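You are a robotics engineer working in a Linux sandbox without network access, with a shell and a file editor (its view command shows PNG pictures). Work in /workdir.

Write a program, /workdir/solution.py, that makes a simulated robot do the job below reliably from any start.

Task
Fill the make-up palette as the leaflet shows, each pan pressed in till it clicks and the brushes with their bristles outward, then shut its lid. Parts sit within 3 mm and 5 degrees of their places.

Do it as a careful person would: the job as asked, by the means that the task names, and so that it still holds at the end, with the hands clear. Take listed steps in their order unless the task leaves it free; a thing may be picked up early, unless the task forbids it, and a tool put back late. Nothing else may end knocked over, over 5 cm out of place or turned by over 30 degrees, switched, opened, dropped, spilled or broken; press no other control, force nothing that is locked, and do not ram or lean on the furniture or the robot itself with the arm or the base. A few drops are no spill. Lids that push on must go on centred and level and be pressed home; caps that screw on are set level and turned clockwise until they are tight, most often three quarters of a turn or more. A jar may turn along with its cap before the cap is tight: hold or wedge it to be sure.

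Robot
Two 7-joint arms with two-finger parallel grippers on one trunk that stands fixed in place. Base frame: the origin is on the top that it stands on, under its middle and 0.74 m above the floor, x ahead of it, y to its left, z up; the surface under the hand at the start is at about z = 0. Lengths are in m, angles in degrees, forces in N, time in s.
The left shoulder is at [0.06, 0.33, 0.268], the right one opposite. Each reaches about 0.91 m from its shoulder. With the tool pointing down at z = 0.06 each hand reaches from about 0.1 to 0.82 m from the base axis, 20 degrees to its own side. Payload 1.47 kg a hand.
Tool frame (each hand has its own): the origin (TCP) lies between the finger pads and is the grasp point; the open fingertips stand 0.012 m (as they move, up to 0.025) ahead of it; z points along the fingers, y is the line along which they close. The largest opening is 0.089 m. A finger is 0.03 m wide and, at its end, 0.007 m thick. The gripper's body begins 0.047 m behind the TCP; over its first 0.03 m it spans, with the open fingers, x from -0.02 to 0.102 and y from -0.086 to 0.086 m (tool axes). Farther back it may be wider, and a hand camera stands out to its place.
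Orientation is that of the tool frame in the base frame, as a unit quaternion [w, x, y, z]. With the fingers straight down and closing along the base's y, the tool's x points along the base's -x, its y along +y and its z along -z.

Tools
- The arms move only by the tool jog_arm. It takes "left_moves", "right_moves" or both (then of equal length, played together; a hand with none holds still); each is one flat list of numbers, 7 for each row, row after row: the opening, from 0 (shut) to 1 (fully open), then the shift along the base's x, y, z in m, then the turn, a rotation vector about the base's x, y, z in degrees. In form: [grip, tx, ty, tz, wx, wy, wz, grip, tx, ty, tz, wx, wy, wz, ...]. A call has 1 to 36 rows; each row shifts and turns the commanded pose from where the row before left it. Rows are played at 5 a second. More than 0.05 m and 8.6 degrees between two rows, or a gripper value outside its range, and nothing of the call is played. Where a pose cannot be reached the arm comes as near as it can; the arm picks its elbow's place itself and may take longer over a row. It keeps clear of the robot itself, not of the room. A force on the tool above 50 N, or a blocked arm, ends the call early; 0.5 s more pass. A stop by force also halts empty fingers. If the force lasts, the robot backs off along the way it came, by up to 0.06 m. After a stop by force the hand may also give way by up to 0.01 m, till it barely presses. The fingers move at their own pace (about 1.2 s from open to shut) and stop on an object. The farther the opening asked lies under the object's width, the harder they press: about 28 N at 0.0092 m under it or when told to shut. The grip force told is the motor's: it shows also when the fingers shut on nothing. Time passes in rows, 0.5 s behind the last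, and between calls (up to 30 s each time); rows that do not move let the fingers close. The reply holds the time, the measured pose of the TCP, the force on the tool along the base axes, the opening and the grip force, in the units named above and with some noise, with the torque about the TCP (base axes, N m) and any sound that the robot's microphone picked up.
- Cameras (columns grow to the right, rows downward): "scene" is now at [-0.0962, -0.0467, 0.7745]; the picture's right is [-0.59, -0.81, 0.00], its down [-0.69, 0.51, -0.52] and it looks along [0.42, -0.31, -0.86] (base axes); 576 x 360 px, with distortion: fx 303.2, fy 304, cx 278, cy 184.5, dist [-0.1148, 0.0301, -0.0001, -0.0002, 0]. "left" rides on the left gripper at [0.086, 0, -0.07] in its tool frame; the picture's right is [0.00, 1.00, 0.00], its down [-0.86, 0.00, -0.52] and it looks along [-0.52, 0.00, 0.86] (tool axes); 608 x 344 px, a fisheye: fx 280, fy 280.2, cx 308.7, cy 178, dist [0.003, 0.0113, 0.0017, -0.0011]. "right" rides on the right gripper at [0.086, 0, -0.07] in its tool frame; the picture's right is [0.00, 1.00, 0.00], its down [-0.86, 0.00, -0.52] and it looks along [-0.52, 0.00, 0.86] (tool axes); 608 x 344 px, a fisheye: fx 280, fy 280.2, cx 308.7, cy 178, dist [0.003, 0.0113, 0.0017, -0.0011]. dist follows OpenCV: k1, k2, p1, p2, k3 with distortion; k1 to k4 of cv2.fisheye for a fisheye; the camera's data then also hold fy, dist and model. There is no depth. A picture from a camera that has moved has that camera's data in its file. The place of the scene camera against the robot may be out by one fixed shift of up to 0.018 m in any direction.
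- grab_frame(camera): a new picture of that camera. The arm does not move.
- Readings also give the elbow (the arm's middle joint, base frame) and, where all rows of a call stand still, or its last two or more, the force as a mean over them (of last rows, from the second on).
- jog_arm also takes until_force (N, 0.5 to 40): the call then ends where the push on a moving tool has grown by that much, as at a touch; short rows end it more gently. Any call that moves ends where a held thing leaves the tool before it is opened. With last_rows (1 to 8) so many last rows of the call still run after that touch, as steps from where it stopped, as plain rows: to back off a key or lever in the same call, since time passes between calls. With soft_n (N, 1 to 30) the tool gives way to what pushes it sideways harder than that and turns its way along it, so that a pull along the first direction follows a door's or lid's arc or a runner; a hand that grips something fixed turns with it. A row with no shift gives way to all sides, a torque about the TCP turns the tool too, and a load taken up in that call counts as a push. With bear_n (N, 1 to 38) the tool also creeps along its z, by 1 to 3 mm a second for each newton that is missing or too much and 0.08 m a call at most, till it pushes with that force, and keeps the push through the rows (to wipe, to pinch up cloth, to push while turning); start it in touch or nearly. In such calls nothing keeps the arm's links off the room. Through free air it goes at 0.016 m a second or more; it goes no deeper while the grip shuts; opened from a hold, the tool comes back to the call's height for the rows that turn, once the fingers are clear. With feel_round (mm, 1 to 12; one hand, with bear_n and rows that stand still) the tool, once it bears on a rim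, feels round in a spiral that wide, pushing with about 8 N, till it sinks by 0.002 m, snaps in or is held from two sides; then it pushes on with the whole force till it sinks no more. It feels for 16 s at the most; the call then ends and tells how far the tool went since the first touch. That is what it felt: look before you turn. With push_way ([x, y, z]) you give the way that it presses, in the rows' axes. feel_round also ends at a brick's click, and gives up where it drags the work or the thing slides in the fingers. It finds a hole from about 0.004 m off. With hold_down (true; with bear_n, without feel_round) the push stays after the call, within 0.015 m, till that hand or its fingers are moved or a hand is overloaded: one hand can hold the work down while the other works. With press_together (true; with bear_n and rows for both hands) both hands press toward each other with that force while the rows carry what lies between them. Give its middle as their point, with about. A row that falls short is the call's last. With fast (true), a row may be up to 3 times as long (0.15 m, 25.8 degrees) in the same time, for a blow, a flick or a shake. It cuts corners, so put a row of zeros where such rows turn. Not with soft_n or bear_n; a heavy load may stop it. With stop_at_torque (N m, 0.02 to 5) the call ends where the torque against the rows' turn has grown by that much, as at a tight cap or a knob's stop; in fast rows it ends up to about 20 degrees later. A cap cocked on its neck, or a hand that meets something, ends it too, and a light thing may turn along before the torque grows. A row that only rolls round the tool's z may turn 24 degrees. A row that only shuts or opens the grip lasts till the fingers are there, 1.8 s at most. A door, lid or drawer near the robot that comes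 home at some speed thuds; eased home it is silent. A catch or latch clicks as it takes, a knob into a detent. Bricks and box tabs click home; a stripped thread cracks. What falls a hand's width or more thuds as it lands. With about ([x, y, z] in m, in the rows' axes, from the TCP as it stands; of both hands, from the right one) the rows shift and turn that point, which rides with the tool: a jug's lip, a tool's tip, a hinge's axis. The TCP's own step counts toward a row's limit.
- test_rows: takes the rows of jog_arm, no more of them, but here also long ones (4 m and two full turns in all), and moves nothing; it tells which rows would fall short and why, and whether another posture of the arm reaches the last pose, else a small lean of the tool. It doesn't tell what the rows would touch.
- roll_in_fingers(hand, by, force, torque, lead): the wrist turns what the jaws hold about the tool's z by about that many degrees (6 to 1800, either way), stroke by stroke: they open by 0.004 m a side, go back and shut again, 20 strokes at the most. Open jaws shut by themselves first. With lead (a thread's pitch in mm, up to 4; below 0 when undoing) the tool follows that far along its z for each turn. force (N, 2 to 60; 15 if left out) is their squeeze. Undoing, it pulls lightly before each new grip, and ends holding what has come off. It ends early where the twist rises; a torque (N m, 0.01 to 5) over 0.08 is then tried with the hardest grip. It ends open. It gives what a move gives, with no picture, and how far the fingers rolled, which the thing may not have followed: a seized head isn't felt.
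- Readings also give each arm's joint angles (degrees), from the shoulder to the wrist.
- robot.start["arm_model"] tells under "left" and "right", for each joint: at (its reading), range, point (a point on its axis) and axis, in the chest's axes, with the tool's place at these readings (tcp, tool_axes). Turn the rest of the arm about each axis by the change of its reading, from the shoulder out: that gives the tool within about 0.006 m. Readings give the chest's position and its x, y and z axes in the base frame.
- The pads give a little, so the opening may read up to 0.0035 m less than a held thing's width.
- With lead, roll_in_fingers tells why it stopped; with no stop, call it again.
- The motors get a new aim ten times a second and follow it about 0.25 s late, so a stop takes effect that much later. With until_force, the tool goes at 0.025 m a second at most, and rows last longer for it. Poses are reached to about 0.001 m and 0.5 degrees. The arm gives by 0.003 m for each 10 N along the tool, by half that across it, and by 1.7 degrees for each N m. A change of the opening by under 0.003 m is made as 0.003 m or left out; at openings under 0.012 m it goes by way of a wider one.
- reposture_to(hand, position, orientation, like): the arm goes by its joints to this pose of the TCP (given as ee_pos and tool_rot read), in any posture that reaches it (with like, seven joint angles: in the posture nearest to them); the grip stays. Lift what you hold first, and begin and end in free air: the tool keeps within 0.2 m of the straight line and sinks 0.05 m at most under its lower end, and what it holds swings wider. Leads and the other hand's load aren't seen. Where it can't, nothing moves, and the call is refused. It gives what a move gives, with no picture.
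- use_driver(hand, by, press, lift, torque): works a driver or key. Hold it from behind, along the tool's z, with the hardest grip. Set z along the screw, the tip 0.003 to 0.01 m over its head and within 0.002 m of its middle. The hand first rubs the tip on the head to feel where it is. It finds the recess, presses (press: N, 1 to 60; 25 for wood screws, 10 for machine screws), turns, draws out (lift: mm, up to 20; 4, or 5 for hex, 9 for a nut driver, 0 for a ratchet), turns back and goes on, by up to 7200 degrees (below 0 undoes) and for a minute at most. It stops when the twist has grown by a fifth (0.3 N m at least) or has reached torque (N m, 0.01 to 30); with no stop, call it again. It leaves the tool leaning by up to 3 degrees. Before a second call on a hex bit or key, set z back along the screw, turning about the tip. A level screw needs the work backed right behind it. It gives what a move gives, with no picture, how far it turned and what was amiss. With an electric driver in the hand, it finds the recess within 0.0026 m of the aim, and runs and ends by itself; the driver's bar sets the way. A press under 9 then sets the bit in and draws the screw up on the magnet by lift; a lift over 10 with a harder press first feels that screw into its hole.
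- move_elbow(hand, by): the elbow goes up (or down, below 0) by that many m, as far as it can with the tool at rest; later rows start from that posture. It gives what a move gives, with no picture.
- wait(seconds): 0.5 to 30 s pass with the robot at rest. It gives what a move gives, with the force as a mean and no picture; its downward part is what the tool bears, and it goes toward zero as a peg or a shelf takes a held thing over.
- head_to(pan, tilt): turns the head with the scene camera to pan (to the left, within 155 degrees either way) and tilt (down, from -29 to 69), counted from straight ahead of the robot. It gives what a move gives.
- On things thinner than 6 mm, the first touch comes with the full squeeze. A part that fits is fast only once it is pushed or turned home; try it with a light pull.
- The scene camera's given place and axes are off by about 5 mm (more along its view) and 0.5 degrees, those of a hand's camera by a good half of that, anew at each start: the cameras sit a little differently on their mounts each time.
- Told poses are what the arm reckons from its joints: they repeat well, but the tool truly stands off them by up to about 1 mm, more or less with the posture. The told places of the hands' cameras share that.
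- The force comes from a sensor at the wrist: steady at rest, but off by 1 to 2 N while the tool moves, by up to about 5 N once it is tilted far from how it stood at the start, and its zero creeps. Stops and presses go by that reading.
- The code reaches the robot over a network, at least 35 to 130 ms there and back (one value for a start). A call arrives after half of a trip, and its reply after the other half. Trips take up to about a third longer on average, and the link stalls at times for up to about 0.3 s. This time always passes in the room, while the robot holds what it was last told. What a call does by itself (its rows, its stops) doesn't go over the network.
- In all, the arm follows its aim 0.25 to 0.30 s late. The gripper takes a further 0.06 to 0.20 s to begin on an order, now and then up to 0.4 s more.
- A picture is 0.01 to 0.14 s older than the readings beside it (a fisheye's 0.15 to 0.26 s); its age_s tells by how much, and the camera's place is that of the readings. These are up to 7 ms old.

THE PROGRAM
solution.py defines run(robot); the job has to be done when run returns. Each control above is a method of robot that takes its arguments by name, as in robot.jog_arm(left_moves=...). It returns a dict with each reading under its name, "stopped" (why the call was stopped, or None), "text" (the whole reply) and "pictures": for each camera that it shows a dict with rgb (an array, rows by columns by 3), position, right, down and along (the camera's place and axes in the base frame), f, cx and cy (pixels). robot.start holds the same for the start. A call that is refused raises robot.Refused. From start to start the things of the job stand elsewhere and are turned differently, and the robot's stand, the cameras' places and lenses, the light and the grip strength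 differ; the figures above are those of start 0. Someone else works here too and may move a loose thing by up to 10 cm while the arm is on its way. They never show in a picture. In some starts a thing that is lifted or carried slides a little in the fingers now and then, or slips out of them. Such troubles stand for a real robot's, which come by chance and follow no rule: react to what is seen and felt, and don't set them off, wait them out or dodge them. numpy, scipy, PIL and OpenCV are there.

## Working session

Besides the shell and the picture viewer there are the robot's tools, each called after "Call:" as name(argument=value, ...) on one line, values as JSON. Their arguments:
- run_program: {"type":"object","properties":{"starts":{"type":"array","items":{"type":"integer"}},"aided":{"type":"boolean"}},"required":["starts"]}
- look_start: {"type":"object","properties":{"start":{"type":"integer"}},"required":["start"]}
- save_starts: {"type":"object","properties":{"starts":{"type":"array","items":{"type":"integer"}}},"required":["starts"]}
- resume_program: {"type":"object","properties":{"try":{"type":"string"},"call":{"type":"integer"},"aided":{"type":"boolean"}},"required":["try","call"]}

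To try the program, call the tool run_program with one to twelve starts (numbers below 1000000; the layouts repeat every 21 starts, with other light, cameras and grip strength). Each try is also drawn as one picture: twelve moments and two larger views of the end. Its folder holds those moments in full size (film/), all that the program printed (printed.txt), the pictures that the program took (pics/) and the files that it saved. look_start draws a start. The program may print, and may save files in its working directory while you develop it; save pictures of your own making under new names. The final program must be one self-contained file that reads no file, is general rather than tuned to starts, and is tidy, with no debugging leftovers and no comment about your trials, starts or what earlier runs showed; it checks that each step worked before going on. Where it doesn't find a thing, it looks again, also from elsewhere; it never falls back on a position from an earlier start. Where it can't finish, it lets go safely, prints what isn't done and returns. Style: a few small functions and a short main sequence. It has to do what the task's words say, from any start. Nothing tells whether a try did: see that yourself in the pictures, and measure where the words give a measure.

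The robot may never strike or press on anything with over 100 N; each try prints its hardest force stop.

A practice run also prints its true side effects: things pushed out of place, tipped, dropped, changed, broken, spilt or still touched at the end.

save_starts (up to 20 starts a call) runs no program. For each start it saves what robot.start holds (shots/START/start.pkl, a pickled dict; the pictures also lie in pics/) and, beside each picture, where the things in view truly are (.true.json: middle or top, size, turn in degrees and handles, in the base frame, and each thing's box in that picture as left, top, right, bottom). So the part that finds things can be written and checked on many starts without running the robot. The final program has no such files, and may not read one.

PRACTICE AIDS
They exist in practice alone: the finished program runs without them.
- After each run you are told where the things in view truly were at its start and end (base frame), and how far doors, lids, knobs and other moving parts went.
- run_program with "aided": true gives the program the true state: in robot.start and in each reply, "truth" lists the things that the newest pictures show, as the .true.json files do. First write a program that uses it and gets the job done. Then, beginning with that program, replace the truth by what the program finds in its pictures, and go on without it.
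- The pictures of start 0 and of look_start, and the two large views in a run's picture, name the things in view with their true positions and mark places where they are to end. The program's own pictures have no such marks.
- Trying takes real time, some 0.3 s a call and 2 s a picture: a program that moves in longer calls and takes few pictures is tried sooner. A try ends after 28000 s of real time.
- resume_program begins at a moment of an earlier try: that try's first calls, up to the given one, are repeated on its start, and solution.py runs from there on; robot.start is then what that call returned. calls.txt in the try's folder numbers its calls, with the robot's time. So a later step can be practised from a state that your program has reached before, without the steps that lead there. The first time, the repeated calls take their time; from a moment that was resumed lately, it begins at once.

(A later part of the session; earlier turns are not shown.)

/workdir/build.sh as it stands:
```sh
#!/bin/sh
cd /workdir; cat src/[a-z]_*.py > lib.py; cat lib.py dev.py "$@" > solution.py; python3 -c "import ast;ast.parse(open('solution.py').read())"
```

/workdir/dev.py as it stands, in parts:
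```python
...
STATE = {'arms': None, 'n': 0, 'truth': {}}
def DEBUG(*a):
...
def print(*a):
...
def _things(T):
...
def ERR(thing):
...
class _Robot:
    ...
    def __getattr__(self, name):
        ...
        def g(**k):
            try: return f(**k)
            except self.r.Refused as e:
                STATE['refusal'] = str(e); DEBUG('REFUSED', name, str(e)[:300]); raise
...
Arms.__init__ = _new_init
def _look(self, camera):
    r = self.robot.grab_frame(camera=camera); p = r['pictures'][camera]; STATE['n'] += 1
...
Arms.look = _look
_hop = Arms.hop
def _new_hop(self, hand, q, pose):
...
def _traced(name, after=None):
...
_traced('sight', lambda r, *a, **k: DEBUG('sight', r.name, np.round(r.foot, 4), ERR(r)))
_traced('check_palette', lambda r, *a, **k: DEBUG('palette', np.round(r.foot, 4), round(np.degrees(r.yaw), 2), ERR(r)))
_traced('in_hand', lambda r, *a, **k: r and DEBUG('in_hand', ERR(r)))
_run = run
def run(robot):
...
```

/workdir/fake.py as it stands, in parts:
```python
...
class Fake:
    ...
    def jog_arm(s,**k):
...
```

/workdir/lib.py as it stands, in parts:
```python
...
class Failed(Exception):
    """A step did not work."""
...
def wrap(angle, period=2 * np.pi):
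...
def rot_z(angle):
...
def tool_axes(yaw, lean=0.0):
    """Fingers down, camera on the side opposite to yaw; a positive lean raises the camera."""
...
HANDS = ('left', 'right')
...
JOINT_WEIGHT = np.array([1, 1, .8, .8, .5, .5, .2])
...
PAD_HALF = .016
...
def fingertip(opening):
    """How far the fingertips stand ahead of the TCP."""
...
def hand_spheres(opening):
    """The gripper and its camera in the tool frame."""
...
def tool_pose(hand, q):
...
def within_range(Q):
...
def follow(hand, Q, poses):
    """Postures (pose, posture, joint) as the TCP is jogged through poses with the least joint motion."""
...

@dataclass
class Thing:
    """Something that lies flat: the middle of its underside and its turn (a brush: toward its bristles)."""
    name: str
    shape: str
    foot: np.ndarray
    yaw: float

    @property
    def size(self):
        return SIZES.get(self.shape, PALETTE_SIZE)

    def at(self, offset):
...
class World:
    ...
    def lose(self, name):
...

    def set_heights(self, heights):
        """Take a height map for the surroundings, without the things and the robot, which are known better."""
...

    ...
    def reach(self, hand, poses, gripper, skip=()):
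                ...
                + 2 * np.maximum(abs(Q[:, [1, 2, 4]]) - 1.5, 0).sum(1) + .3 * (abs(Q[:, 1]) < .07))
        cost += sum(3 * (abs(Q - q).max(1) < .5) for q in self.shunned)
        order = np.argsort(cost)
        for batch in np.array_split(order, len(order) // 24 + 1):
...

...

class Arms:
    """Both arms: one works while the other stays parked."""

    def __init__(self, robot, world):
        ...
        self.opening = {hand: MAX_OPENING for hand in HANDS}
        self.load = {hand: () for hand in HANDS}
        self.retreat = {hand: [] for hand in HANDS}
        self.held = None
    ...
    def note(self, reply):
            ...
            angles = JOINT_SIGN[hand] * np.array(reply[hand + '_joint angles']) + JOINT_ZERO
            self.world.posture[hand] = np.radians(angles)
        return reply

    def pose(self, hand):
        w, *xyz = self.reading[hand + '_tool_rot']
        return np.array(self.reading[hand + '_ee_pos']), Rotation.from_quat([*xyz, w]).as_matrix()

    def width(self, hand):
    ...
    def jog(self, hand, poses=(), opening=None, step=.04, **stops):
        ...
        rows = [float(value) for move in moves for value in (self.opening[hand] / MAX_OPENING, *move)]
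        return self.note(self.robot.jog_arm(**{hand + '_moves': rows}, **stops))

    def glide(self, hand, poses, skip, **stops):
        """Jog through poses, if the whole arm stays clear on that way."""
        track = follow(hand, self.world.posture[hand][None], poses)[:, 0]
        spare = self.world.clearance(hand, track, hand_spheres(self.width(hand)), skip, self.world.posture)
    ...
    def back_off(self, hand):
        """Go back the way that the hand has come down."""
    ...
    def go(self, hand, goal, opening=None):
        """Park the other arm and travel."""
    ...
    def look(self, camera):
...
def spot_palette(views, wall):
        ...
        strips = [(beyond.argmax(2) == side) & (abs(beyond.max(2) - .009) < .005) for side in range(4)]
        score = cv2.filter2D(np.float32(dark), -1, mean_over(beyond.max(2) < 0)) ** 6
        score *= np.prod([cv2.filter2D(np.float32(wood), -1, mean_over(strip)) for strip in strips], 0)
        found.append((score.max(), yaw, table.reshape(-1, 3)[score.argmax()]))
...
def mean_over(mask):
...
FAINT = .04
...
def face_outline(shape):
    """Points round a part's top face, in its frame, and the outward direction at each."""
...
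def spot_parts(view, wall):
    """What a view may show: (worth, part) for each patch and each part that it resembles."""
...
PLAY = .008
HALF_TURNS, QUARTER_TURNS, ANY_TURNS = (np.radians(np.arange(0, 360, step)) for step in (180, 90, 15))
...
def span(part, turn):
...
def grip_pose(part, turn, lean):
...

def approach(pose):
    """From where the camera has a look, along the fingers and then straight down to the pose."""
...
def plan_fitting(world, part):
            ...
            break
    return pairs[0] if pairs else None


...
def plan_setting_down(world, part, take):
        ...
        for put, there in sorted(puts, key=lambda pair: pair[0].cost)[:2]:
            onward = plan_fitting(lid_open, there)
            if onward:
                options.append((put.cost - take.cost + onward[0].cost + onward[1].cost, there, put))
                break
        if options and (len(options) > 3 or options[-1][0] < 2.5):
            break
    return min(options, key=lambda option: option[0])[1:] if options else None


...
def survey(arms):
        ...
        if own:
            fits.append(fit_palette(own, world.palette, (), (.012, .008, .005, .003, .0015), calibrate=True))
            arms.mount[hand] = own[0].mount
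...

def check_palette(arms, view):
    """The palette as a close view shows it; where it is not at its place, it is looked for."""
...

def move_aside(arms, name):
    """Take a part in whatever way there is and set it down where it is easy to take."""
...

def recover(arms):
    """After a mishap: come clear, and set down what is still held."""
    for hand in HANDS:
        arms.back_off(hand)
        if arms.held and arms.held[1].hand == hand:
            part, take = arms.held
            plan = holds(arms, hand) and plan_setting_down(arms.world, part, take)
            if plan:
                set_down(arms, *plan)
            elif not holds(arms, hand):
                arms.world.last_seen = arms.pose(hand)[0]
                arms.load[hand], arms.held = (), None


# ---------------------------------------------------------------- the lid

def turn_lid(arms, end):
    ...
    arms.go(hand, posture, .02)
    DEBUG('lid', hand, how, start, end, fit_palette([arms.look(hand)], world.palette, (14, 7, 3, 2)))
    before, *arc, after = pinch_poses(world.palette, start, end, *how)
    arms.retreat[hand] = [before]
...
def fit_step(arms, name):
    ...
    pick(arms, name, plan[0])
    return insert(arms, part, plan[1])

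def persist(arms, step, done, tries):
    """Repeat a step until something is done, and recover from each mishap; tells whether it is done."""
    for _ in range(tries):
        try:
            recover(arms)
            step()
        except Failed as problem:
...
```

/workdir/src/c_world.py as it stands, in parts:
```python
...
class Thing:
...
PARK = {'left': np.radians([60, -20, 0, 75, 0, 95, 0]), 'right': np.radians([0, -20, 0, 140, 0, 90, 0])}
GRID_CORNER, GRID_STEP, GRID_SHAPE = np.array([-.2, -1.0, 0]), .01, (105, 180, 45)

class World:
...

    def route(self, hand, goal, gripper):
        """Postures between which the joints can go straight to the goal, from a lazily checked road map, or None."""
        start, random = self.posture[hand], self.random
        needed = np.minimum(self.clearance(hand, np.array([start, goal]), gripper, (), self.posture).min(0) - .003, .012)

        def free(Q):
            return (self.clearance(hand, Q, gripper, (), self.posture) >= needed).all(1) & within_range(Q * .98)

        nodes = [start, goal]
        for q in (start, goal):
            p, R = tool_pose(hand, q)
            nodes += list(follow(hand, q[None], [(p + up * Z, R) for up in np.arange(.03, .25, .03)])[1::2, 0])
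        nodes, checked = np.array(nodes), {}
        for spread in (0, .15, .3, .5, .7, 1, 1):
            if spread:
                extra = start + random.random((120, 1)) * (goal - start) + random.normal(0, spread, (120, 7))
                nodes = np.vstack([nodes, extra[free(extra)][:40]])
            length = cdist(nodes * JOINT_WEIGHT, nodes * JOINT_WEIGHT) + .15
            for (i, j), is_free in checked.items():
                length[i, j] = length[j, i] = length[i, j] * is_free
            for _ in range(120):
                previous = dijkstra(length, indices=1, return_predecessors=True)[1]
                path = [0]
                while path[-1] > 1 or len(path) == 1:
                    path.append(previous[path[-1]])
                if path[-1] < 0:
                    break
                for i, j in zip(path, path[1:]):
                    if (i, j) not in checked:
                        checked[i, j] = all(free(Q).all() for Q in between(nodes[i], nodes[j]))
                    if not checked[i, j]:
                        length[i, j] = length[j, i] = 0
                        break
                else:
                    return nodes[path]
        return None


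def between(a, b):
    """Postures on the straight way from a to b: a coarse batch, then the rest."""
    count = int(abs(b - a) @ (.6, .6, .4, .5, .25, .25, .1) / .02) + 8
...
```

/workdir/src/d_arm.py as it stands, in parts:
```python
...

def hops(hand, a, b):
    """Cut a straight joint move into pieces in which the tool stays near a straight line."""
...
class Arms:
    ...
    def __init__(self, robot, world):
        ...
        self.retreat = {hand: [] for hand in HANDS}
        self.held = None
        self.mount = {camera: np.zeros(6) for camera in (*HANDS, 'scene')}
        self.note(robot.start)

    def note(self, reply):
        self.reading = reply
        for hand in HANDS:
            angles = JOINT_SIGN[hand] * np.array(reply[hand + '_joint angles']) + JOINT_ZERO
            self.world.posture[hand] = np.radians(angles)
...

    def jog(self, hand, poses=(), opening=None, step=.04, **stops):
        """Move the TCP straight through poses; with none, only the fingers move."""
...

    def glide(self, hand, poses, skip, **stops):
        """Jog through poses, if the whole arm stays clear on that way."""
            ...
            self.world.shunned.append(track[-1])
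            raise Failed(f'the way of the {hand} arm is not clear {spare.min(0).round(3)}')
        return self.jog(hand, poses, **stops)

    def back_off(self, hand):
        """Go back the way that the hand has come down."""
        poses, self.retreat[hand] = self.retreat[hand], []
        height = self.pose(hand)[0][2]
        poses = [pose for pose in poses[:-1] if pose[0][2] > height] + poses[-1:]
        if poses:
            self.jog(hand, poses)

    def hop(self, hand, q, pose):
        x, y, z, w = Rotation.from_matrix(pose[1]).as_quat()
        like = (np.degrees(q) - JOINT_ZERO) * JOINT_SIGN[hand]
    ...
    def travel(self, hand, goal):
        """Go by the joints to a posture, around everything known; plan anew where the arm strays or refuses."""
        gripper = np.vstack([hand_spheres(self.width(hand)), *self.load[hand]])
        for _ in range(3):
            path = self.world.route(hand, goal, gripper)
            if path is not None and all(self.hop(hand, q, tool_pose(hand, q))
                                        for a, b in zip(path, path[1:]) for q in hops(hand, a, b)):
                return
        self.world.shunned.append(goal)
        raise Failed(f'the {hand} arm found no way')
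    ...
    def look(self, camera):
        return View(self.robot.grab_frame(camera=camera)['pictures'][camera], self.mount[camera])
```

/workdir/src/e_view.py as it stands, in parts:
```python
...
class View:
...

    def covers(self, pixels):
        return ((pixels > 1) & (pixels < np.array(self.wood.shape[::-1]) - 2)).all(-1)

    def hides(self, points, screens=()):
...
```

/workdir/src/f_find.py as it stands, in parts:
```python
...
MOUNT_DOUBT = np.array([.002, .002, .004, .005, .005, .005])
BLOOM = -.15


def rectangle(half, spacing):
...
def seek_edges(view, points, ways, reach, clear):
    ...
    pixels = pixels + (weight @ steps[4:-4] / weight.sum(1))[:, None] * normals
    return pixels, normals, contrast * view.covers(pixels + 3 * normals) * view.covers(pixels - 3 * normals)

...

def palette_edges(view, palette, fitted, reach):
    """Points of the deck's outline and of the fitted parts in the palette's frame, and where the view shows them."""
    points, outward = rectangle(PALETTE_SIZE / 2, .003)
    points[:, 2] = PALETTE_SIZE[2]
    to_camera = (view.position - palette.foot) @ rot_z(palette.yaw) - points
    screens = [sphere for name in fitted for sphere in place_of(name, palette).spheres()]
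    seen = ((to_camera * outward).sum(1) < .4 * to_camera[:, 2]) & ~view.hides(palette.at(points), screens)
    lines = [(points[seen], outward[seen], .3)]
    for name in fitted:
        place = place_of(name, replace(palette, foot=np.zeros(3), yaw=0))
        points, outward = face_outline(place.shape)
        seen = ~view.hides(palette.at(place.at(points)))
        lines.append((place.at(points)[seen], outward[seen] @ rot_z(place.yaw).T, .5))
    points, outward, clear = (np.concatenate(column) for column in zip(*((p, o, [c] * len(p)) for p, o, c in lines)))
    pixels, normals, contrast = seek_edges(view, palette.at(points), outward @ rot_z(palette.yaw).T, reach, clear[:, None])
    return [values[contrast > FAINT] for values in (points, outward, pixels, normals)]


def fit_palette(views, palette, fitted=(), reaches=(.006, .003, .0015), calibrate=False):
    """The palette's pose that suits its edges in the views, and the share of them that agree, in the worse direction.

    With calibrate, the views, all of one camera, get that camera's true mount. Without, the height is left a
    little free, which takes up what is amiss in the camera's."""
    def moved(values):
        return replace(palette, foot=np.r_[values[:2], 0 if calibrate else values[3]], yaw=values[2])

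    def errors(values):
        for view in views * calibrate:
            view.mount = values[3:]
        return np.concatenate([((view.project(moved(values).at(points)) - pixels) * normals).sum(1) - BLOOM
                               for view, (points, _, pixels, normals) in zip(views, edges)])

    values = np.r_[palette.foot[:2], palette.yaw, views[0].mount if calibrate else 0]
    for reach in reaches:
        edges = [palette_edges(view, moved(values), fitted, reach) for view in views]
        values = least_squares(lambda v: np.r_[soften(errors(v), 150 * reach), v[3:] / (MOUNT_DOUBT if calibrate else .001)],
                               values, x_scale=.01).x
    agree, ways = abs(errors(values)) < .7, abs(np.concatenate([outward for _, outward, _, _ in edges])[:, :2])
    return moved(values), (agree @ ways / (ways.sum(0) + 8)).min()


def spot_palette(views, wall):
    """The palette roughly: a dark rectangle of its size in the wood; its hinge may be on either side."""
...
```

```bash
cd /workdir && cp -r src src_bak1 && python3 - <<'EOF'
import re
def sub(path, old, new):
    s=open(path).read(); assert s.count(old)==1, (path, old[:60], s.count(old)); open(path,'w').write(s.replace(old,new))
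# ---- route
s=open('src/c_world.py').read()
i=s.index('    def route(')
s=s[:i]+'''    def route(self, hand, goal, gripper):
        """Postures between which the joints can go straight to the goal, from a lazily checked road map, or None."""
        start, random = self.posture[hand], self.random
        ends = np.array([start, goal])
        spare = self.clearance(hand, ends, gripper, (), self.posture) - .003

        def free(Q):
            needed = np.minimum((spare + widening * (abs(Q[:, None] - ends) @ SWEEP)[..., None]).min(1), ROOMY)
            return (self.clearance(hand, Q, gripper, (), self.posture) >= needed).all(1) & within_range(Q * .98)

        nodes = [start, goal]
        for q in ends:
            p, R = tool_pose(hand, q)
            nodes += list(follow(hand, q[None], [(p + up * Z, R) for up in np.arange(.03, .25, .03)])[1::2, 0])
        nodes = np.array(nodes)
        for widening, spreads in ((.05, (0, .15, .3, .5)), (0, (.3, .7, 1))):
            checked = {}
            for spread in spreads:
                if spread:
                    extra = start + random.random((120, 1)) * (goal - start) + random.normal(0, spread, (120, 7))
                    nodes = np.vstack([nodes, extra[free(extra)][:30]])
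                if path := shortest_free(nodes, free, checked):
                    return nodes[path]
        return None


def shortest_free(nodes, free, checked):
    """The shortest chain of nodes from the first to the second whose straight pieces are all free, or None."""
    length = cdist(nodes * JOINT_WEIGHT, nodes * JOINT_WEIGHT) + .15
    for (i, j), is_free in checked.items():
        length[i, j] = length[j, i] = length[i, j] * is_free
    for _ in range(120):
        previous = dijkstra(length, indices=1, return_predecessors=True)[1]
        path = [0, previous[0]]
        while path[-1] > 1:
            path.append(previous[path[-1]])
        if path[-1] < 0:
            return None
        for i, j in itertools.pairwise(path):
            if (i, j) not in checked:
                Q = np.linspace(nodes[i], nodes[j], int(abs(nodes[j] - nodes[i]) @ SWEEP / .02) + 8)
                checked[i, j] = free(Q[3::6]).all() and free(Q).all()
            if not checked[i, j]:
                length[i, j] = length[j, i] = 0
                break
        else:
            return path
    return None
'''
s=s.replace('''GRID_CORNER, GRID_STEP''','''# How far the arm sweeps for a radian of each joint; the room wanted at wall, table, surroundings, work and robot.
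SWEEP, ROOMY = np.array([.6, .6, .4, .5, .25, .25, .1]), np.array([.02, .012, .012, .012, .02])
GRID_CORNER, GRID_STEP''',1)
open('src/c_world.py','w').write(s)

# ---- arms
sub('src/d_arm.py','''        self.held = None
''','''        self.held = None
        self.sounds = 0
''')
sub('src/d_arm.py','''        self.reading = reply
''','''        self.reading = reply
        self.sounds += any(word in str(reply.get('heard')) for word in ('snap', 'click'))
''')
sub('src/d_arm.py','''            raise Failed(f'the way of the {hand} arm is not clear {spare.min(0).round(3)}')
        return self.jog(hand, poses, **stops)
''','''            raise Failed(f'the way of the {hand} arm is not clear {spare.min(0).round(3)}')
        reply = self.jog(hand, poses, **stops)
        if not reply['stopped'] and np.linalg.norm(self.pose(hand)[0] - poses[-1][0]) > slack:
            self.world.shunned.append(track[-1])
            raise Failed(f'the {hand} arm fell short')
        return reply

    def touch(self, hand, pose, force):
        """Lower the tool slowly to a little under a pose, until it meets that force; how far above the pose it rests."""
        p, R = pose
        self.jog(hand, [(p - (.005 + force / STIFFNESS) * Z, R)], step=.002, until_force=force)
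        return self.pose(hand)[0][2] - p[2] + max(self.reading[hand + '_force'][2], 0) / STIFFNESS
''')
sub('src/d_arm.py','def glide(self, hand, poses, skip, **stops):','def glide(self, hand, poses, skip, slack=.003, **stops):')
sub('src/d_arm.py','''def hops(hand''','''STIFFNESS = 2300


def hops(hand''')
sub('src/d_arm.py','''            if path is not None and all(self.hop(hand, q, tool_pose(hand, q))
                                        for a, b in zip(path, path[1:]) for q in hops(hand, a, b)):
                return
''','''            if path is None:
                break
            if all(self.hop(hand, q, tool_pose(hand, q)) for a, b in itertools.pairwise(path) for q in hops(hand, a, b)):
                return
''')
sub('src/d_arm.py','''        return View(self.robot.grab_frame(camera=camera)['pictures'][camera], self.mount[camera])
''','''        """A picture, once the arms have come to rest."""
        self.note(self.robot.wait(seconds=.6))
        screens = []
        if camera in HANDS:
            (p, R), gripper = self.pose(camera), self.gripper(camera)
            screens = np.c_[p + gripper[:, :3] @ R.T, gripper[:, 3]][gripper[:, 2] > -.06]
        return View(self.robot.grab_frame(camera=camera)['pictures'][camera], self.mount[camera], screens)
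''')
sub('src/d_arm.py','''    def jog(self''','''    def gripper(self, hand):
        """Spheres round the hand and what it holds, in the tool frame."""
        return np.vstack([hand_spheres(self.width(hand)), *self.load[hand]])

    def jog(self''')
sub('src/d_arm.py','''        gripper = np.vstack([hand_spheres(self.width(hand)), *self.load[hand]])
        for _ in range(3):
            path = self.world.route(hand, goal, gripper)
''','''        for _ in range(3):
            path = self.world.route(hand, goal, self.gripper(hand))
''')

# ---- palette fit
s=open('src/f_find.py').read()
i=s.index('def palette_edges('); j=s.index('def spot_palette(')
s=s[:i]+'''def palette_edges(view, palette, fitted, reach):
    """Points in sight on the deck's outline and the fitted parts, in the palette's frame, and the edges seen there."""
    points, outward = rectangle(PALETTE_SIZE / 2, .003)
    points[:, 2] = PALETTE_SIZE[2]
    to_camera = (view.position - palette.foot) @ rot_z(palette.yaw) - points
    screens = [sphere for name in fitted for sphere in place_of(name, palette).spheres()]
    side_hidden = (to_camera * outward).sum(1) < .1 * to_camera[:, 2]
    lines = [(points, outward, side_hidden & ~view.hides(palette.at(points), screens), np.full(len(points), .3))]
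    for name in fitted:
        place = place_of(name, replace(palette, foot=np.zeros(3), yaw=0))
        points, outward = face_outline(place.shape)
        points = place.at(points)
        lines.append((points, outward @ rot_z(place.yaw).T, ~view.hides(palette.at(points)), np.full(len(points), .5)))
    points, outward, seen, clear = (np.concatenate(column) for column in zip(*lines))
    seen &= view.covers(view.project(palette.at(points)), 6)
    edges = seek_edges(view, palette.at(points), outward @ rot_z(palette.yaw).T, reach, clear[:, None] if reach < .004 else 1)
    return [values[seen] for values in (points, outward, *edges)]


def fit_palette(views, palette, fitted=(), reaches=FINE, calibrate=False):
    """The palette's pose that suits its edges in the views, and the share of them that agree, in the worse direction.

    With calibrate, the views, all of one camera, get that camera's true mount. Without, the height is left a
    little free, which takes up what is amiss in the camera's."""
    def moved(values):
        lift = 0 if calibrate else values[3]
        return replace(palette, foot=palette.foot + (*values[:2], lift), yaw=palette.yaw + values[2])

    def errors(values):
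        for view in views * calibrate:
            view.mount = values[3:]
        return np.concatenate([((view.project(moved(values).at(points)) - pixels) * normals).sum(1) - BLOOM
                               for view, (points, _, pixels, normals, _) in zip(views, edges)])

    values = np.r_[0, 0, 0, views[0].mount if calibrate else 0]
    doubt = np.r_[reaches[0], reaches[0], .1, MOUNT_DOUBT if calibrate else .001]
    for reach in reaches:
        edges = [palette_edges(view, moved(values), fitted, reach) for view in views]
        found = np.concatenate([edge[4] for edge in edges]) > FAINT
        values = least_squares(lambda v: np.r_[soften(errors(v), 150 * reach) * found, v / doubt], values, x_scale=.01).x
    agree, ways = found & (abs(errors(values)) < .7), abs(np.concatenate([edge[1] for edge in edges])[:, :2])
    return moved(values), ((agree @ ways + 4) / (ways.sum(0) + 4)).min()


'''+s[j:]
s=s.replace("BLOOM = -.15\n","BLOOM = -.15\nFINE, COARSE = (.003, .003, .0015), (.012, .008, .005, .003, .0015)\n")
s=s.replace("contrast * view.covers(pixels + 3 * normals) * view.covers(pixels - 3 * normals)","contrast * view.covers(pixels, 4)")
open('src/f_find.py','w').write(s)
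sub('src/e_view.py','''    def covers(self, pixels):
        return ((pixels > 1) & (pixels < np.array(self.wood.shape[::-1]) - 2)).all(-1)
''','''    def covers(self, pixels, border=1):
        return ((pixels > border) & (pixels < np.array(self.wood.shape[::-1]) - 1 - border)).all(-1)
''')
EOF
sed -n 1,30p dev.py >/dev/null; python3 - <<'EOF'
s=open('/workdir/dev.py').read()
i=s.index('def _look('); j=s.index('_hop = Arms.hop')
s=s[:i]+'''_look0 = Arms.look
def _look(self, camera):
    v = _look0(self, camera); r = STATE['frame']; STATE['n'] += 1
    STATE['truth'] = _things(r.get('truth')); STATE.setdefault('all', {}).update(STATE['truth'])
    who = traceback.extract_stack(limit=2)[0].name
    w = self.world
    pickle.dump((v.picture, {k: x for k, x in self.reading.items() if k not in ('pictures', 'truth', 'arm_model')}, r.get('truth'),
                 dict(mount=self.mount[camera], wall=w.wall, lid=w.lid, fitted=list(w.fitted), palette=w.palette and (w.palette.foot, w.palette.yaw),
                      screens=v.screens, parts={n: (t.foot, t.yaw) for n, t in w.parts.items()})), open('p%03d_%s_%s.pkl' % (STATE['n'], who, camera), 'wb'))
    DEBUG('look', STATE['n'], who, camera)
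    return v
Arms.look = _look
'''+s[j:]
s=s.replace("            try: return f(**k)\n","            try:\n                r = f(**k)\n                if name == 'grab_frame': STATE['frame'] = r\n                return r\n")
s=s.replace("_traced('in_hand', lambda r, *a, **k: r and DEBUG('in_hand', ERR(r)))\n","")
s=s.replace("_traced('check_palette', lambda r, *a, **k: DEBUG('palette', np.round(r.foot, 4), round(np.degrees(r.yaw), 2), ERR(r)))\n",
"_traced('fit_palette', lambda r, *a, **k: DEBUG('palette', np.round(r[0].foot, 4), round(np.degrees(r[0].yaw), 2), ERR(r[0]), 'share %.2f' % r[1]))\n")
open('/workdir/dev.py','w').write(s)
EOF
grep -n "shot" vis0.py | head
```

```text
40:def shot(f,mount=None):
```

```bash
cd /workdir && python3 - <<'EOF'
def sub(path, old, new):
    s=open(path).read(); assert s.count(old)==1, (path, old[:60], s.count(old)); open(path,'w').write(s.replace(old,new))
sub('src/c_world.py','''        cost += sum(3 * (abs(Q - q).max(1) < .5) for q in self.shunned)
''','''        cost += sum(3 * np.exp(-2 * (((Q - q) * JOINT_WEIGHT) ** 2).sum(1)) for q in self.shunned)
''')
sub('src/d_arm.py','''            self.world.posture[hand] = np.radians(angles)
        return reply
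''','''            self.world.posture[hand] = np.radians(angles)
        if self.held and self.width(self.held.hand) < .005:
            held, self.held = self.held, None
            self.world.last_seen = self.pose(held.hand)[0]
            raise Failed(f'{held.part.name} slipped out')
        return reply
''')
sub('src/d_arm.py','''        self.load = {hand: () for hand in HANDS}
''','')
sub('src/d_arm.py','''        return np.vstack([hand_spheres(self.width(hand)), *self.load[hand]])
''','''        return np.vstack([hand_spheres(self.width(hand)), *(self.held.spheres if self.held and self.held.hand == hand else ())])
''')
sub('src/d_arm.py','''class Arms:''','''@dataclass
class Held:
    """A part in a hand: the grip's turn and lean, and the part's foot and spheres in the tool frame."""
    part: Thing
    hand: str
    turn: float
    lean: float
    foot: np.ndarray
    spheres: list


class Arms:''')
sub('src/d_arm.py','''        return self.note(self.robot.jog_arm(**{hand + '_moves': rows}, **stops))
''','''        try:
            return self.note(self.robot.jog_arm(**{hand + '_moves': rows}, **stops))
        except self.robot.Refused as reason:
            raise Failed(reason) from None
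''')
sub('src/f_find.py','''        score = cv2.filter2D(np.float32(dark), -1, mean_over(beyond.max(2) < 0)) ** 6
''','''        inside = mean_over(beyond.max(2) < 0)
        score = cv2.filter2D(np.float32(~wood), -1, inside) ** 6 * np.minimum(2 * cv2.filter2D(np.float32(dark), -1, inside), 1) ** 3
''')
sub('src/g_plan.py','''    return pairs[0] if pairs else None
''','''    return pairs[0] if pairs and pairs[0][0].cost + pairs[0][1].cost < 7 else None
''')
sub('src/g_plan.py','''def approach(pose):''','''def press_pose(part, turn, lean):
    """The TCP's pose where the shut fingertips bear on the middle of the part."""
    R = tool_axes(part.yaw + turn, lean)
    return part.at(part.size[2] * Z) - R @ (-np.sign(lean) * PAD_HALF, 0, fingertip(0)), R


def approach(pose):''')
sub('src/g_plan.py','''            onward = plan_fitting(lid_open, there)
            if onward:
                options.append((put.cost - take.cost + onward[0].cost + onward[1].cost, there, put))
                break
        if options and (len(options) > 3 or options[-1][0] < 2.5):
            break
    return min(options, key=lambda option: option[0])[1:] if options else None
''','''            onward = plan_fitting(lid_open, there)
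            options.append((put.cost + (onward[0].cost + onward[1].cost if onward else 10), there, put))
            if onward:
                break
        if options and min(option[0] for option in options) < 2.5 + 3 * abs(take.lean) + .7 * len(options):
            break
    return min(options, key=lambda option: option[0])[1:] if options else None
''')

s=open('src/h_job.py').read()
i=s.index('def check_palette('); j=s.index('def move_aside(')
s=s[:i]+'''def check_palette(arms, hand):
    """Note where the hand's camera sees the palette; tells whether it is still about where it was."""
    palette, share = fit_palette([arms.look(hand)], arms.world.palette, arms.world.fitted)
    if share > .35:
        arms.world.move_palette(palette)
    return share > .35


def refind_palette(arms):
    world = arms.world
    hands = [arms.held.hand] if arms.held else HANDS
    seen = [aim(arms, hands, world.palette.foot, .33, world.palette.yaw + turn + HALF_TURNS, (15, 0, 30, 45))
            for turn in (np.pi / 2, 0)]
    views = [view for _, view in filter(None, seen)]
    rough = spot_palette(views, world.wall)
    rough.yaw = world.palette.yaw + wrap(rough.yaw - world.palette.yaw, np.pi)
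    world.move_palette(fit_palette(views, fit_palette(views, rough, (), COARSE)[0], world.fitted)[0])


# ---------------------------------------------------------------- handling the parts

# Shifts along and across the palette at which a part is tried in its well.
FEELS = .0025 * np.array([(0, 0, 0), (1, 0, 0), (-1, 0, 0), (0, 0, 0), (2, 0, 0), (-2, 0, 0), (0, 1, 0), (0, -1, 0)])


def sight(arms, hand, name):
    """Note where the hand's camera sees a part that should lie before it."""
    world, expected = arms.world, arms.world.parts[name]
    near = [(worth, part) for worth, part in spot_parts(arms.look(hand), world.wall)
            if part.name == name and worth > .2 and np.linalg.norm((part.foot - expected.foot)[:2]) < .025]
    if not near:
        world.lose(name)
        raise Failed(f'{name} is not where it was')
    part = max(near, key=lambda spot: spot[0])[1]
    turned = {'square': wrap(part.yaw - expected.yaw, np.pi / 2), 'round': 0, 'brush': wrap(part.yaw - expected.yaw)}
    world.parts[name] = replace(part, yaw=expected.yaw + turned[part.shape])
    return world.parts[name]


def descend(arms, hand, pose, part, **stops):
    """Come down to a pose at a part, and note the way back."""
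    poses = approach(pose)
    arms.retreat[hand] = poses[-2::-1]
    return arms.glide(hand, poses if stops else poses[:-1], touched(part), **stops)


def pick(arms, name, take):
    """Take a part and lift it."""
    world, hand, planned = arms.world, take.hand, arms.world.parts[name]
    arms.go(hand, take.posture, span(planned, take.turn) + PLAY)
    part = sight(arms, hand, name)
    if np.linalg.norm(part.foot - planned.foot) > .008 or abs(part.yaw - planned.yaw) > .15:
        raise Failed(f'{name} lies otherwise than was planned for')
    met = descend(arms, hand, grip_pose(part, take.turn, take.lean), part, until_force=6)['stopped']
    world.lose(name)
    if not met:
        arms.jog(hand, opening=0)
    if met or not part.size[1] - .004 < arms.width(hand) < span(part, take.turn) + .003:
        world.shunned.append(take.posture)
        arms.jog(hand, opening=span(part, take.turn) + PLAY)
        raise Failed(f'the fingers did not get hold of {name}')
    p, R = arms.pose(hand)
    spheres = [(*(np.array(centre) - p) @ R, radius) for *centre, radius in part.spheres()]
    arms.held = Held(part, hand, take.turn, take.lean, (part.foot - p) @ R * (1, 0, 1), spheres)
    arms.back_off(hand)


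def held_pose(arms, there, put):
    """The TCP's pose that brings the held part there."""
    R = tool_axes(there.yaw + put.turn, put.lean)
    return there.foot - R @ arms.held.foot, R


def let_go(arms):
    hand, arms.held = arms.held.hand, None
    arms.jog(hand, opening=arms.width(hand) + PLAY)


def set_down(arms, there, put):
    """Set the held part down on the table."""
    arms.go(put.hand, put.posture)
    pose = held_pose(arms, there, put)
    descend(arms, put.hand, pose, there)
    arms.touch(put.hand, pose, 4)
    let_go(arms)
    arms.world.parts[there.name] = there
    arms.back_off(put.hand)
    sight(arms, put.hand, there.name)


def lower_in(arms, place, put):
    """Lower the held part into its well, feeling about where it lands on the rim; tells whether it is in.

    A part that has slid in the fingers shows that it is in by resting a rim's height lower than nearby."""
    hand, (p, R), heights = put.hand, held_pose(arms, place, put), []
    descend(arms, hand, (p, R), place)
    for shift in FEELS @ rot_z(arms.world.palette.yaw).T:
        if heights:
            arms.jog(hand, [(arms.pose(hand)[0] + .008 * Z, R), (p + shift + (heights[-1] + .008) * Z, R)])
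        height = arms.touch(hand, (p + shift, R), 4)
        DEBUG('touch', place.name, len(heights), round(height * 1e3, 1))
        if height < .003 or any(.0025 < earlier - height < .0055 for earlier in heights):
            return True
        heights.append(height)
    return False


def press_home(arms, place, put, sounds):
    """Shut the fingers over a part in its well and press till it clicks; tells whether it is home."""
    hand, (p, R) = put.hand, press_pose(place, put.turn, put.lean)
    arms.jog(hand, [(arms.pose(hand)[0] + .018 * Z, R)])
    arms.jog(hand, opening=0)
    for force in (5,) if place.shape == 'brush' else (24, 34):
        arms.jog(hand, [(p + .008 * Z, R)])
        height = arms.touch(hand, (p, R), force)
        DEBUG('press', place.name, round(height * 1e3, 1), arms.sounds - sounds)
        if arms.sounds > sounds:
            return True
    return height < .002


def insert(arms):
    """Bring the held part over its well, set it in and press it home."""
    world, held, sounds = arms.world, arms.held, arms.sounds
    name, turns = held.part.name, [held.turn] if held.part.shape == 'brush' else HALF_TURNS
    for attempt in range(2):
        puts = grips(world, place_of(name, world.palette), held.hand, held.lean, turns)
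        if not puts:
            break
        arms.go(held.hand, puts[0].posture)
        if check_palette(arms, held.hand) or attempt:
            place = place_of(name, world.palette)
            if lower_in(arms, place, puts[0]):
                let_go(arms)
                world.last_seen = place.foot
                if not press_home(arms, place, puts[0], sounds):
                    raise Failed(f'{name} does not click in')
                world.fitted.append(name)
                world.move_palette(world.palette)
                return arms.back_off(held.hand)
            arms.back_off(held.hand)
        refind_palette(arms)
    raise Failed(f'{name} does not go into its well')


'''+s[j:]
i=s.index('def recover('); j=s.index('# ---------------------------------------------------------------- the lid')
s=s[:i]+'''def recover(arms):
    """After a mishap: come clear, and set down what is still held."""
    for hand in HANDS:
        arms.back_off(hand)
    if arms.held:
        plan = plan_setting_down(arms.world, arms.held.part, arms.held)
        if plan is None:
            raise Failed(f'there is no room to set {arms.held.part.name} down')
        set_down(arms, *plan)


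'''+s[j:]
s=s.replace("(.012, .008, .005, .003, .0015), calibrate","COARSE, calibrate")
s=s.replace('''    DEBUG('lid', hand, how, start, end, fit_palette([arms.look(hand)], world.palette, (14, 7, 3, 2)))
''','''    DEBUG('lid', hand, how, start, end, fit_palette([arms.look(hand)], world.palette, world.fitted))
''')
s=s.replace('''    return insert(arms, part, plan[1])''','''    return insert(arms)''')
s=s.replace('''    for _ in range(tries):
        try:
            recover(arms)
''','''    arms.world.shunned = []
    for _ in range(tries):
        try:
            recover(arms)
''')
open('src/h_job.py','w').write(s)
sub('src/c_world.py','''    def set_heights(''','''    def move_palette(self, palette):
        self.palette = replace(palette, foot=palette.foot * (1, 1, 0))
        self.parts.update({name: place_of(name, self.palette) for name in self.fitted})

    def set_heights(''')
sub('src/f_find.py','''        lift = 0 if calibrate else values[3]
        return replace(palette, foot=palette.foot + (*values[:2], lift), yaw=palette.yaw + values[2])
''','''        foot = np.r_[palette.foot[:2] + values[:2], 0 if calibrate else values[3]]
        return replace(palette, foot=foot, yaw=palette.yaw + values[2])
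''')
EOF
./build.sh && python3 -m pyflakes lib.py 2>/dev/null | head; cat > t33.py <<'EOF'
from vis0 import *
# calibration + spot_palette on the old dataset
E=[]
for i in range(20):
    T=truth(i)['palette']; V=views(i,'left?','right?'); wall=pickle.load(open(f'data/{i}/H.pkl','rb'))[0]
    rough=spot_palette(V,wall); rough.yaw=T.yaw+wrap(rough.yaw-T.yaw,np.pi); s='%2d rough %s'%(i,np.round((rough.foot-T.foot)[:2]*1e3))
    for h in HANDS:
        V=views(i,f'cal_{h}?',f'{h}?'); p,sh=fit_palette(V,rough,(),COARSE,True); e=(p.foot-T.foot)[:2]*1e3; E.append(e)
        s+=' | %s %.2f %.2f %s'%(e.round(1),np.degrees(p.yaw-T.yaw),sh,np.round(V[0].mount*1e3,1))
    print(s)
print(np.mean(E,0),np.std(E,0))
EOF
python3 t33.py
```

```text
 0 rough [-1. -3.] | [ 0.1 -0.9] 0.05 0.85 [ 0.   2.9 -6.1  0.1 -1.4 -5.9] | [ 0.1 -1.3] -0.23 0.69 [ 1.2  3.  -5.8 -0.6  0.7  6.3]
 1 rough [0. 1.] | [-0.8 -0.3] 0.45 0.81 [-2.3  2.8 -9.3 -4.8  1.4 -4.7] | [-1.1 -0.1] 0.46 0.87 [ 0.3 -1.7 -6.9  2.2  6.1 -6.6]
 2 rough [3. 4.] | [0.3 0.5] -0.04 0.86 [ 1.6 -1.  -3.9 -0.5  2.7 -2.3] | [ 0.8 -0.1] -0.19 0.78 [-1.4 -1.1 -3.5  1.5 -0.7 -4.8]
 3 rough [ 4. -0.] | [0.8 0.5] 0.02 0.77 [ 3.  -0.7 -4.4 -6.3 -0.1 -3.7] | [2. 0.] 0.03 0.82 [ 1.2  1.8 -0.2 -4.9 -3.7 -1.7]
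 4 rough [-2. -3.] | [-0.5  0.9] -0.47 0.68 [ 1.3  1.2  3.7 -3.6 -3.2 -3. ] | [-1.9  0.5] -0.27 0.74 [ 0.4  0.8 -2.7 -1.6 -0.  -3.6]
 5 rough [1. 3.] | [-0.5  1. ] 0.11 0.91 [-2.7  0.9 -8.9 -3.3 -0.3  0.6] | [-0.2 -0.2] -0.00 0.80 [-1.   0.1 -1.1  5.3  4.  -2. ]
 6 rough [ 0. -3.] | [-0.8 -2.2] -0.69 0.87 [ 0.1  0.3  0.4 -1.6 -4.   3.4] | [ 0.2 -1.2] -0.41 0.81 [ 0.3 -0.5 -1.7 -2.2  3.1  1.5]
 7 rough [ 3. -3.] | [ 1.1 -0.6] 0.39 0.77 [ 2.2  0.1  2.4 -2.1  4.5 -4.4] | [ 1.1 -0.4] -0.12 0.82 [ 1.1  1.6  2.9  2.6 -4.4  7.6]
 8 rough [-1. -3.] | [0.3 1.1] 0.25 0.66 [ 0.3 -0.3  1.8 -1.9  4.6 -5.2] | [ 0.5 -0.2] -0.14 0.73 [ 0.4  2.6 -2.3  5.8 -4.6 -2.2]
 9 rough [ 5. -4.] | [ 0.9 -0.2] -0.01 0.81 [ 2.2  3.   1.5  3.9 -3.1  3.5] | [0.9 1.2] -0.26 0.85 [-0.1  1.2 -3.4  4.5 10.4 -2.5]
10 rough [-5. -1.] | [-0.9 -0.4] 0.20 0.81 [-1.  -0.8  2.7 -2.7 -0.3  1.1] | [-0.7 -0.5] 0.12 0.89 [-3.9 -1.  -1.8  0.1 -3.4 -3. ]
11 rough [2. 1.] | [-0.2 -0.3] -0.21 0.79 [ 0.1  4.   0.7 -0.5  2.2 -8. ] | [-0.1 -0.1] -0.40 0.73 [ 3.7  0.1  2.3 -7.7  1.7 -0.8]
12 rough [ 3. -0.] | [0.8 0.6] 0.47 0.86 [ -2.    3.5   0.2   3.5   7.7 -10.5] | [1.  0.9] 0.06 0.77 [-0.5 -2.4  4.6 -2.7  0.8  3.3]
13 rough [ 0. -3.] | [0.1 0.5] -0.04 0.87 [-1.8  2.   3.3  3.3  7.9 -5.8] | [-0.  -0.3] -0.44 0.78 [-0.9  1.  -7.4  4.9 -4.6 -3.9]
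14 rough [ 2. -4.] | [-0.7  0.2] -0.34 0.84 [ 2.1  2.9  1.1  1.9  1.5 -7.1] | [-0.4 -0.6] -0.71 0.82 [ 1.3 -3.1 -2.6 -7.8  0.6  8.9]
15 rough [ 1. -3.] | [ 0.5 -0.3] 0.61 0.80 [ 1.6  1.9  0.6  1.9  0.9 -7. ] | [-0.9  0.4] 0.14 0.78 [-1.   2.7 -8.   2.7  3.5  0.1]
16 rough [-4. -7.] | [ 1.1 -1. ] -0.15 0.70 [ 1.6  0.3 -4.6 -4.7 -0.2 -4.4] | [-0.4 -1. ] 0.01 0.82 [ 0.9  1.7 -2.4  0.6  5.9 -4.4]
17 rough [-3. -1.] | [ 2.4 -4.5] 0.13 0.94 [ -0.9  -3.   -1.    1.9 -11.5  -3.5] | [0.7 0.9] 0.00 0.83 [-0.8  1.  -0.1  0.5  6.3 -4.8]
18 rough [ 1. -0.] | [1.9 0.3] 0.39 0.79 [ 0.4  1.7  0.7 -3.   4.4 -6.9] | [1.6 1.1] -0.28 0.80 [ 2.3  1.4 -0.4 -4.  -0.1 -2.8]
19 rough [ 1. -3.] | [-0.2 -1.8] -0.16 0.86 [-0.4  0.8 -5.6  6.1  2.5 -0.7] | [-1.1 -1.5] -0.35 0.89 [-2.   1.8  4.5  3.4 -1.6  0.6]
[ 0.1996914 -0.2380582] [0.92003682 1.05830101]
```

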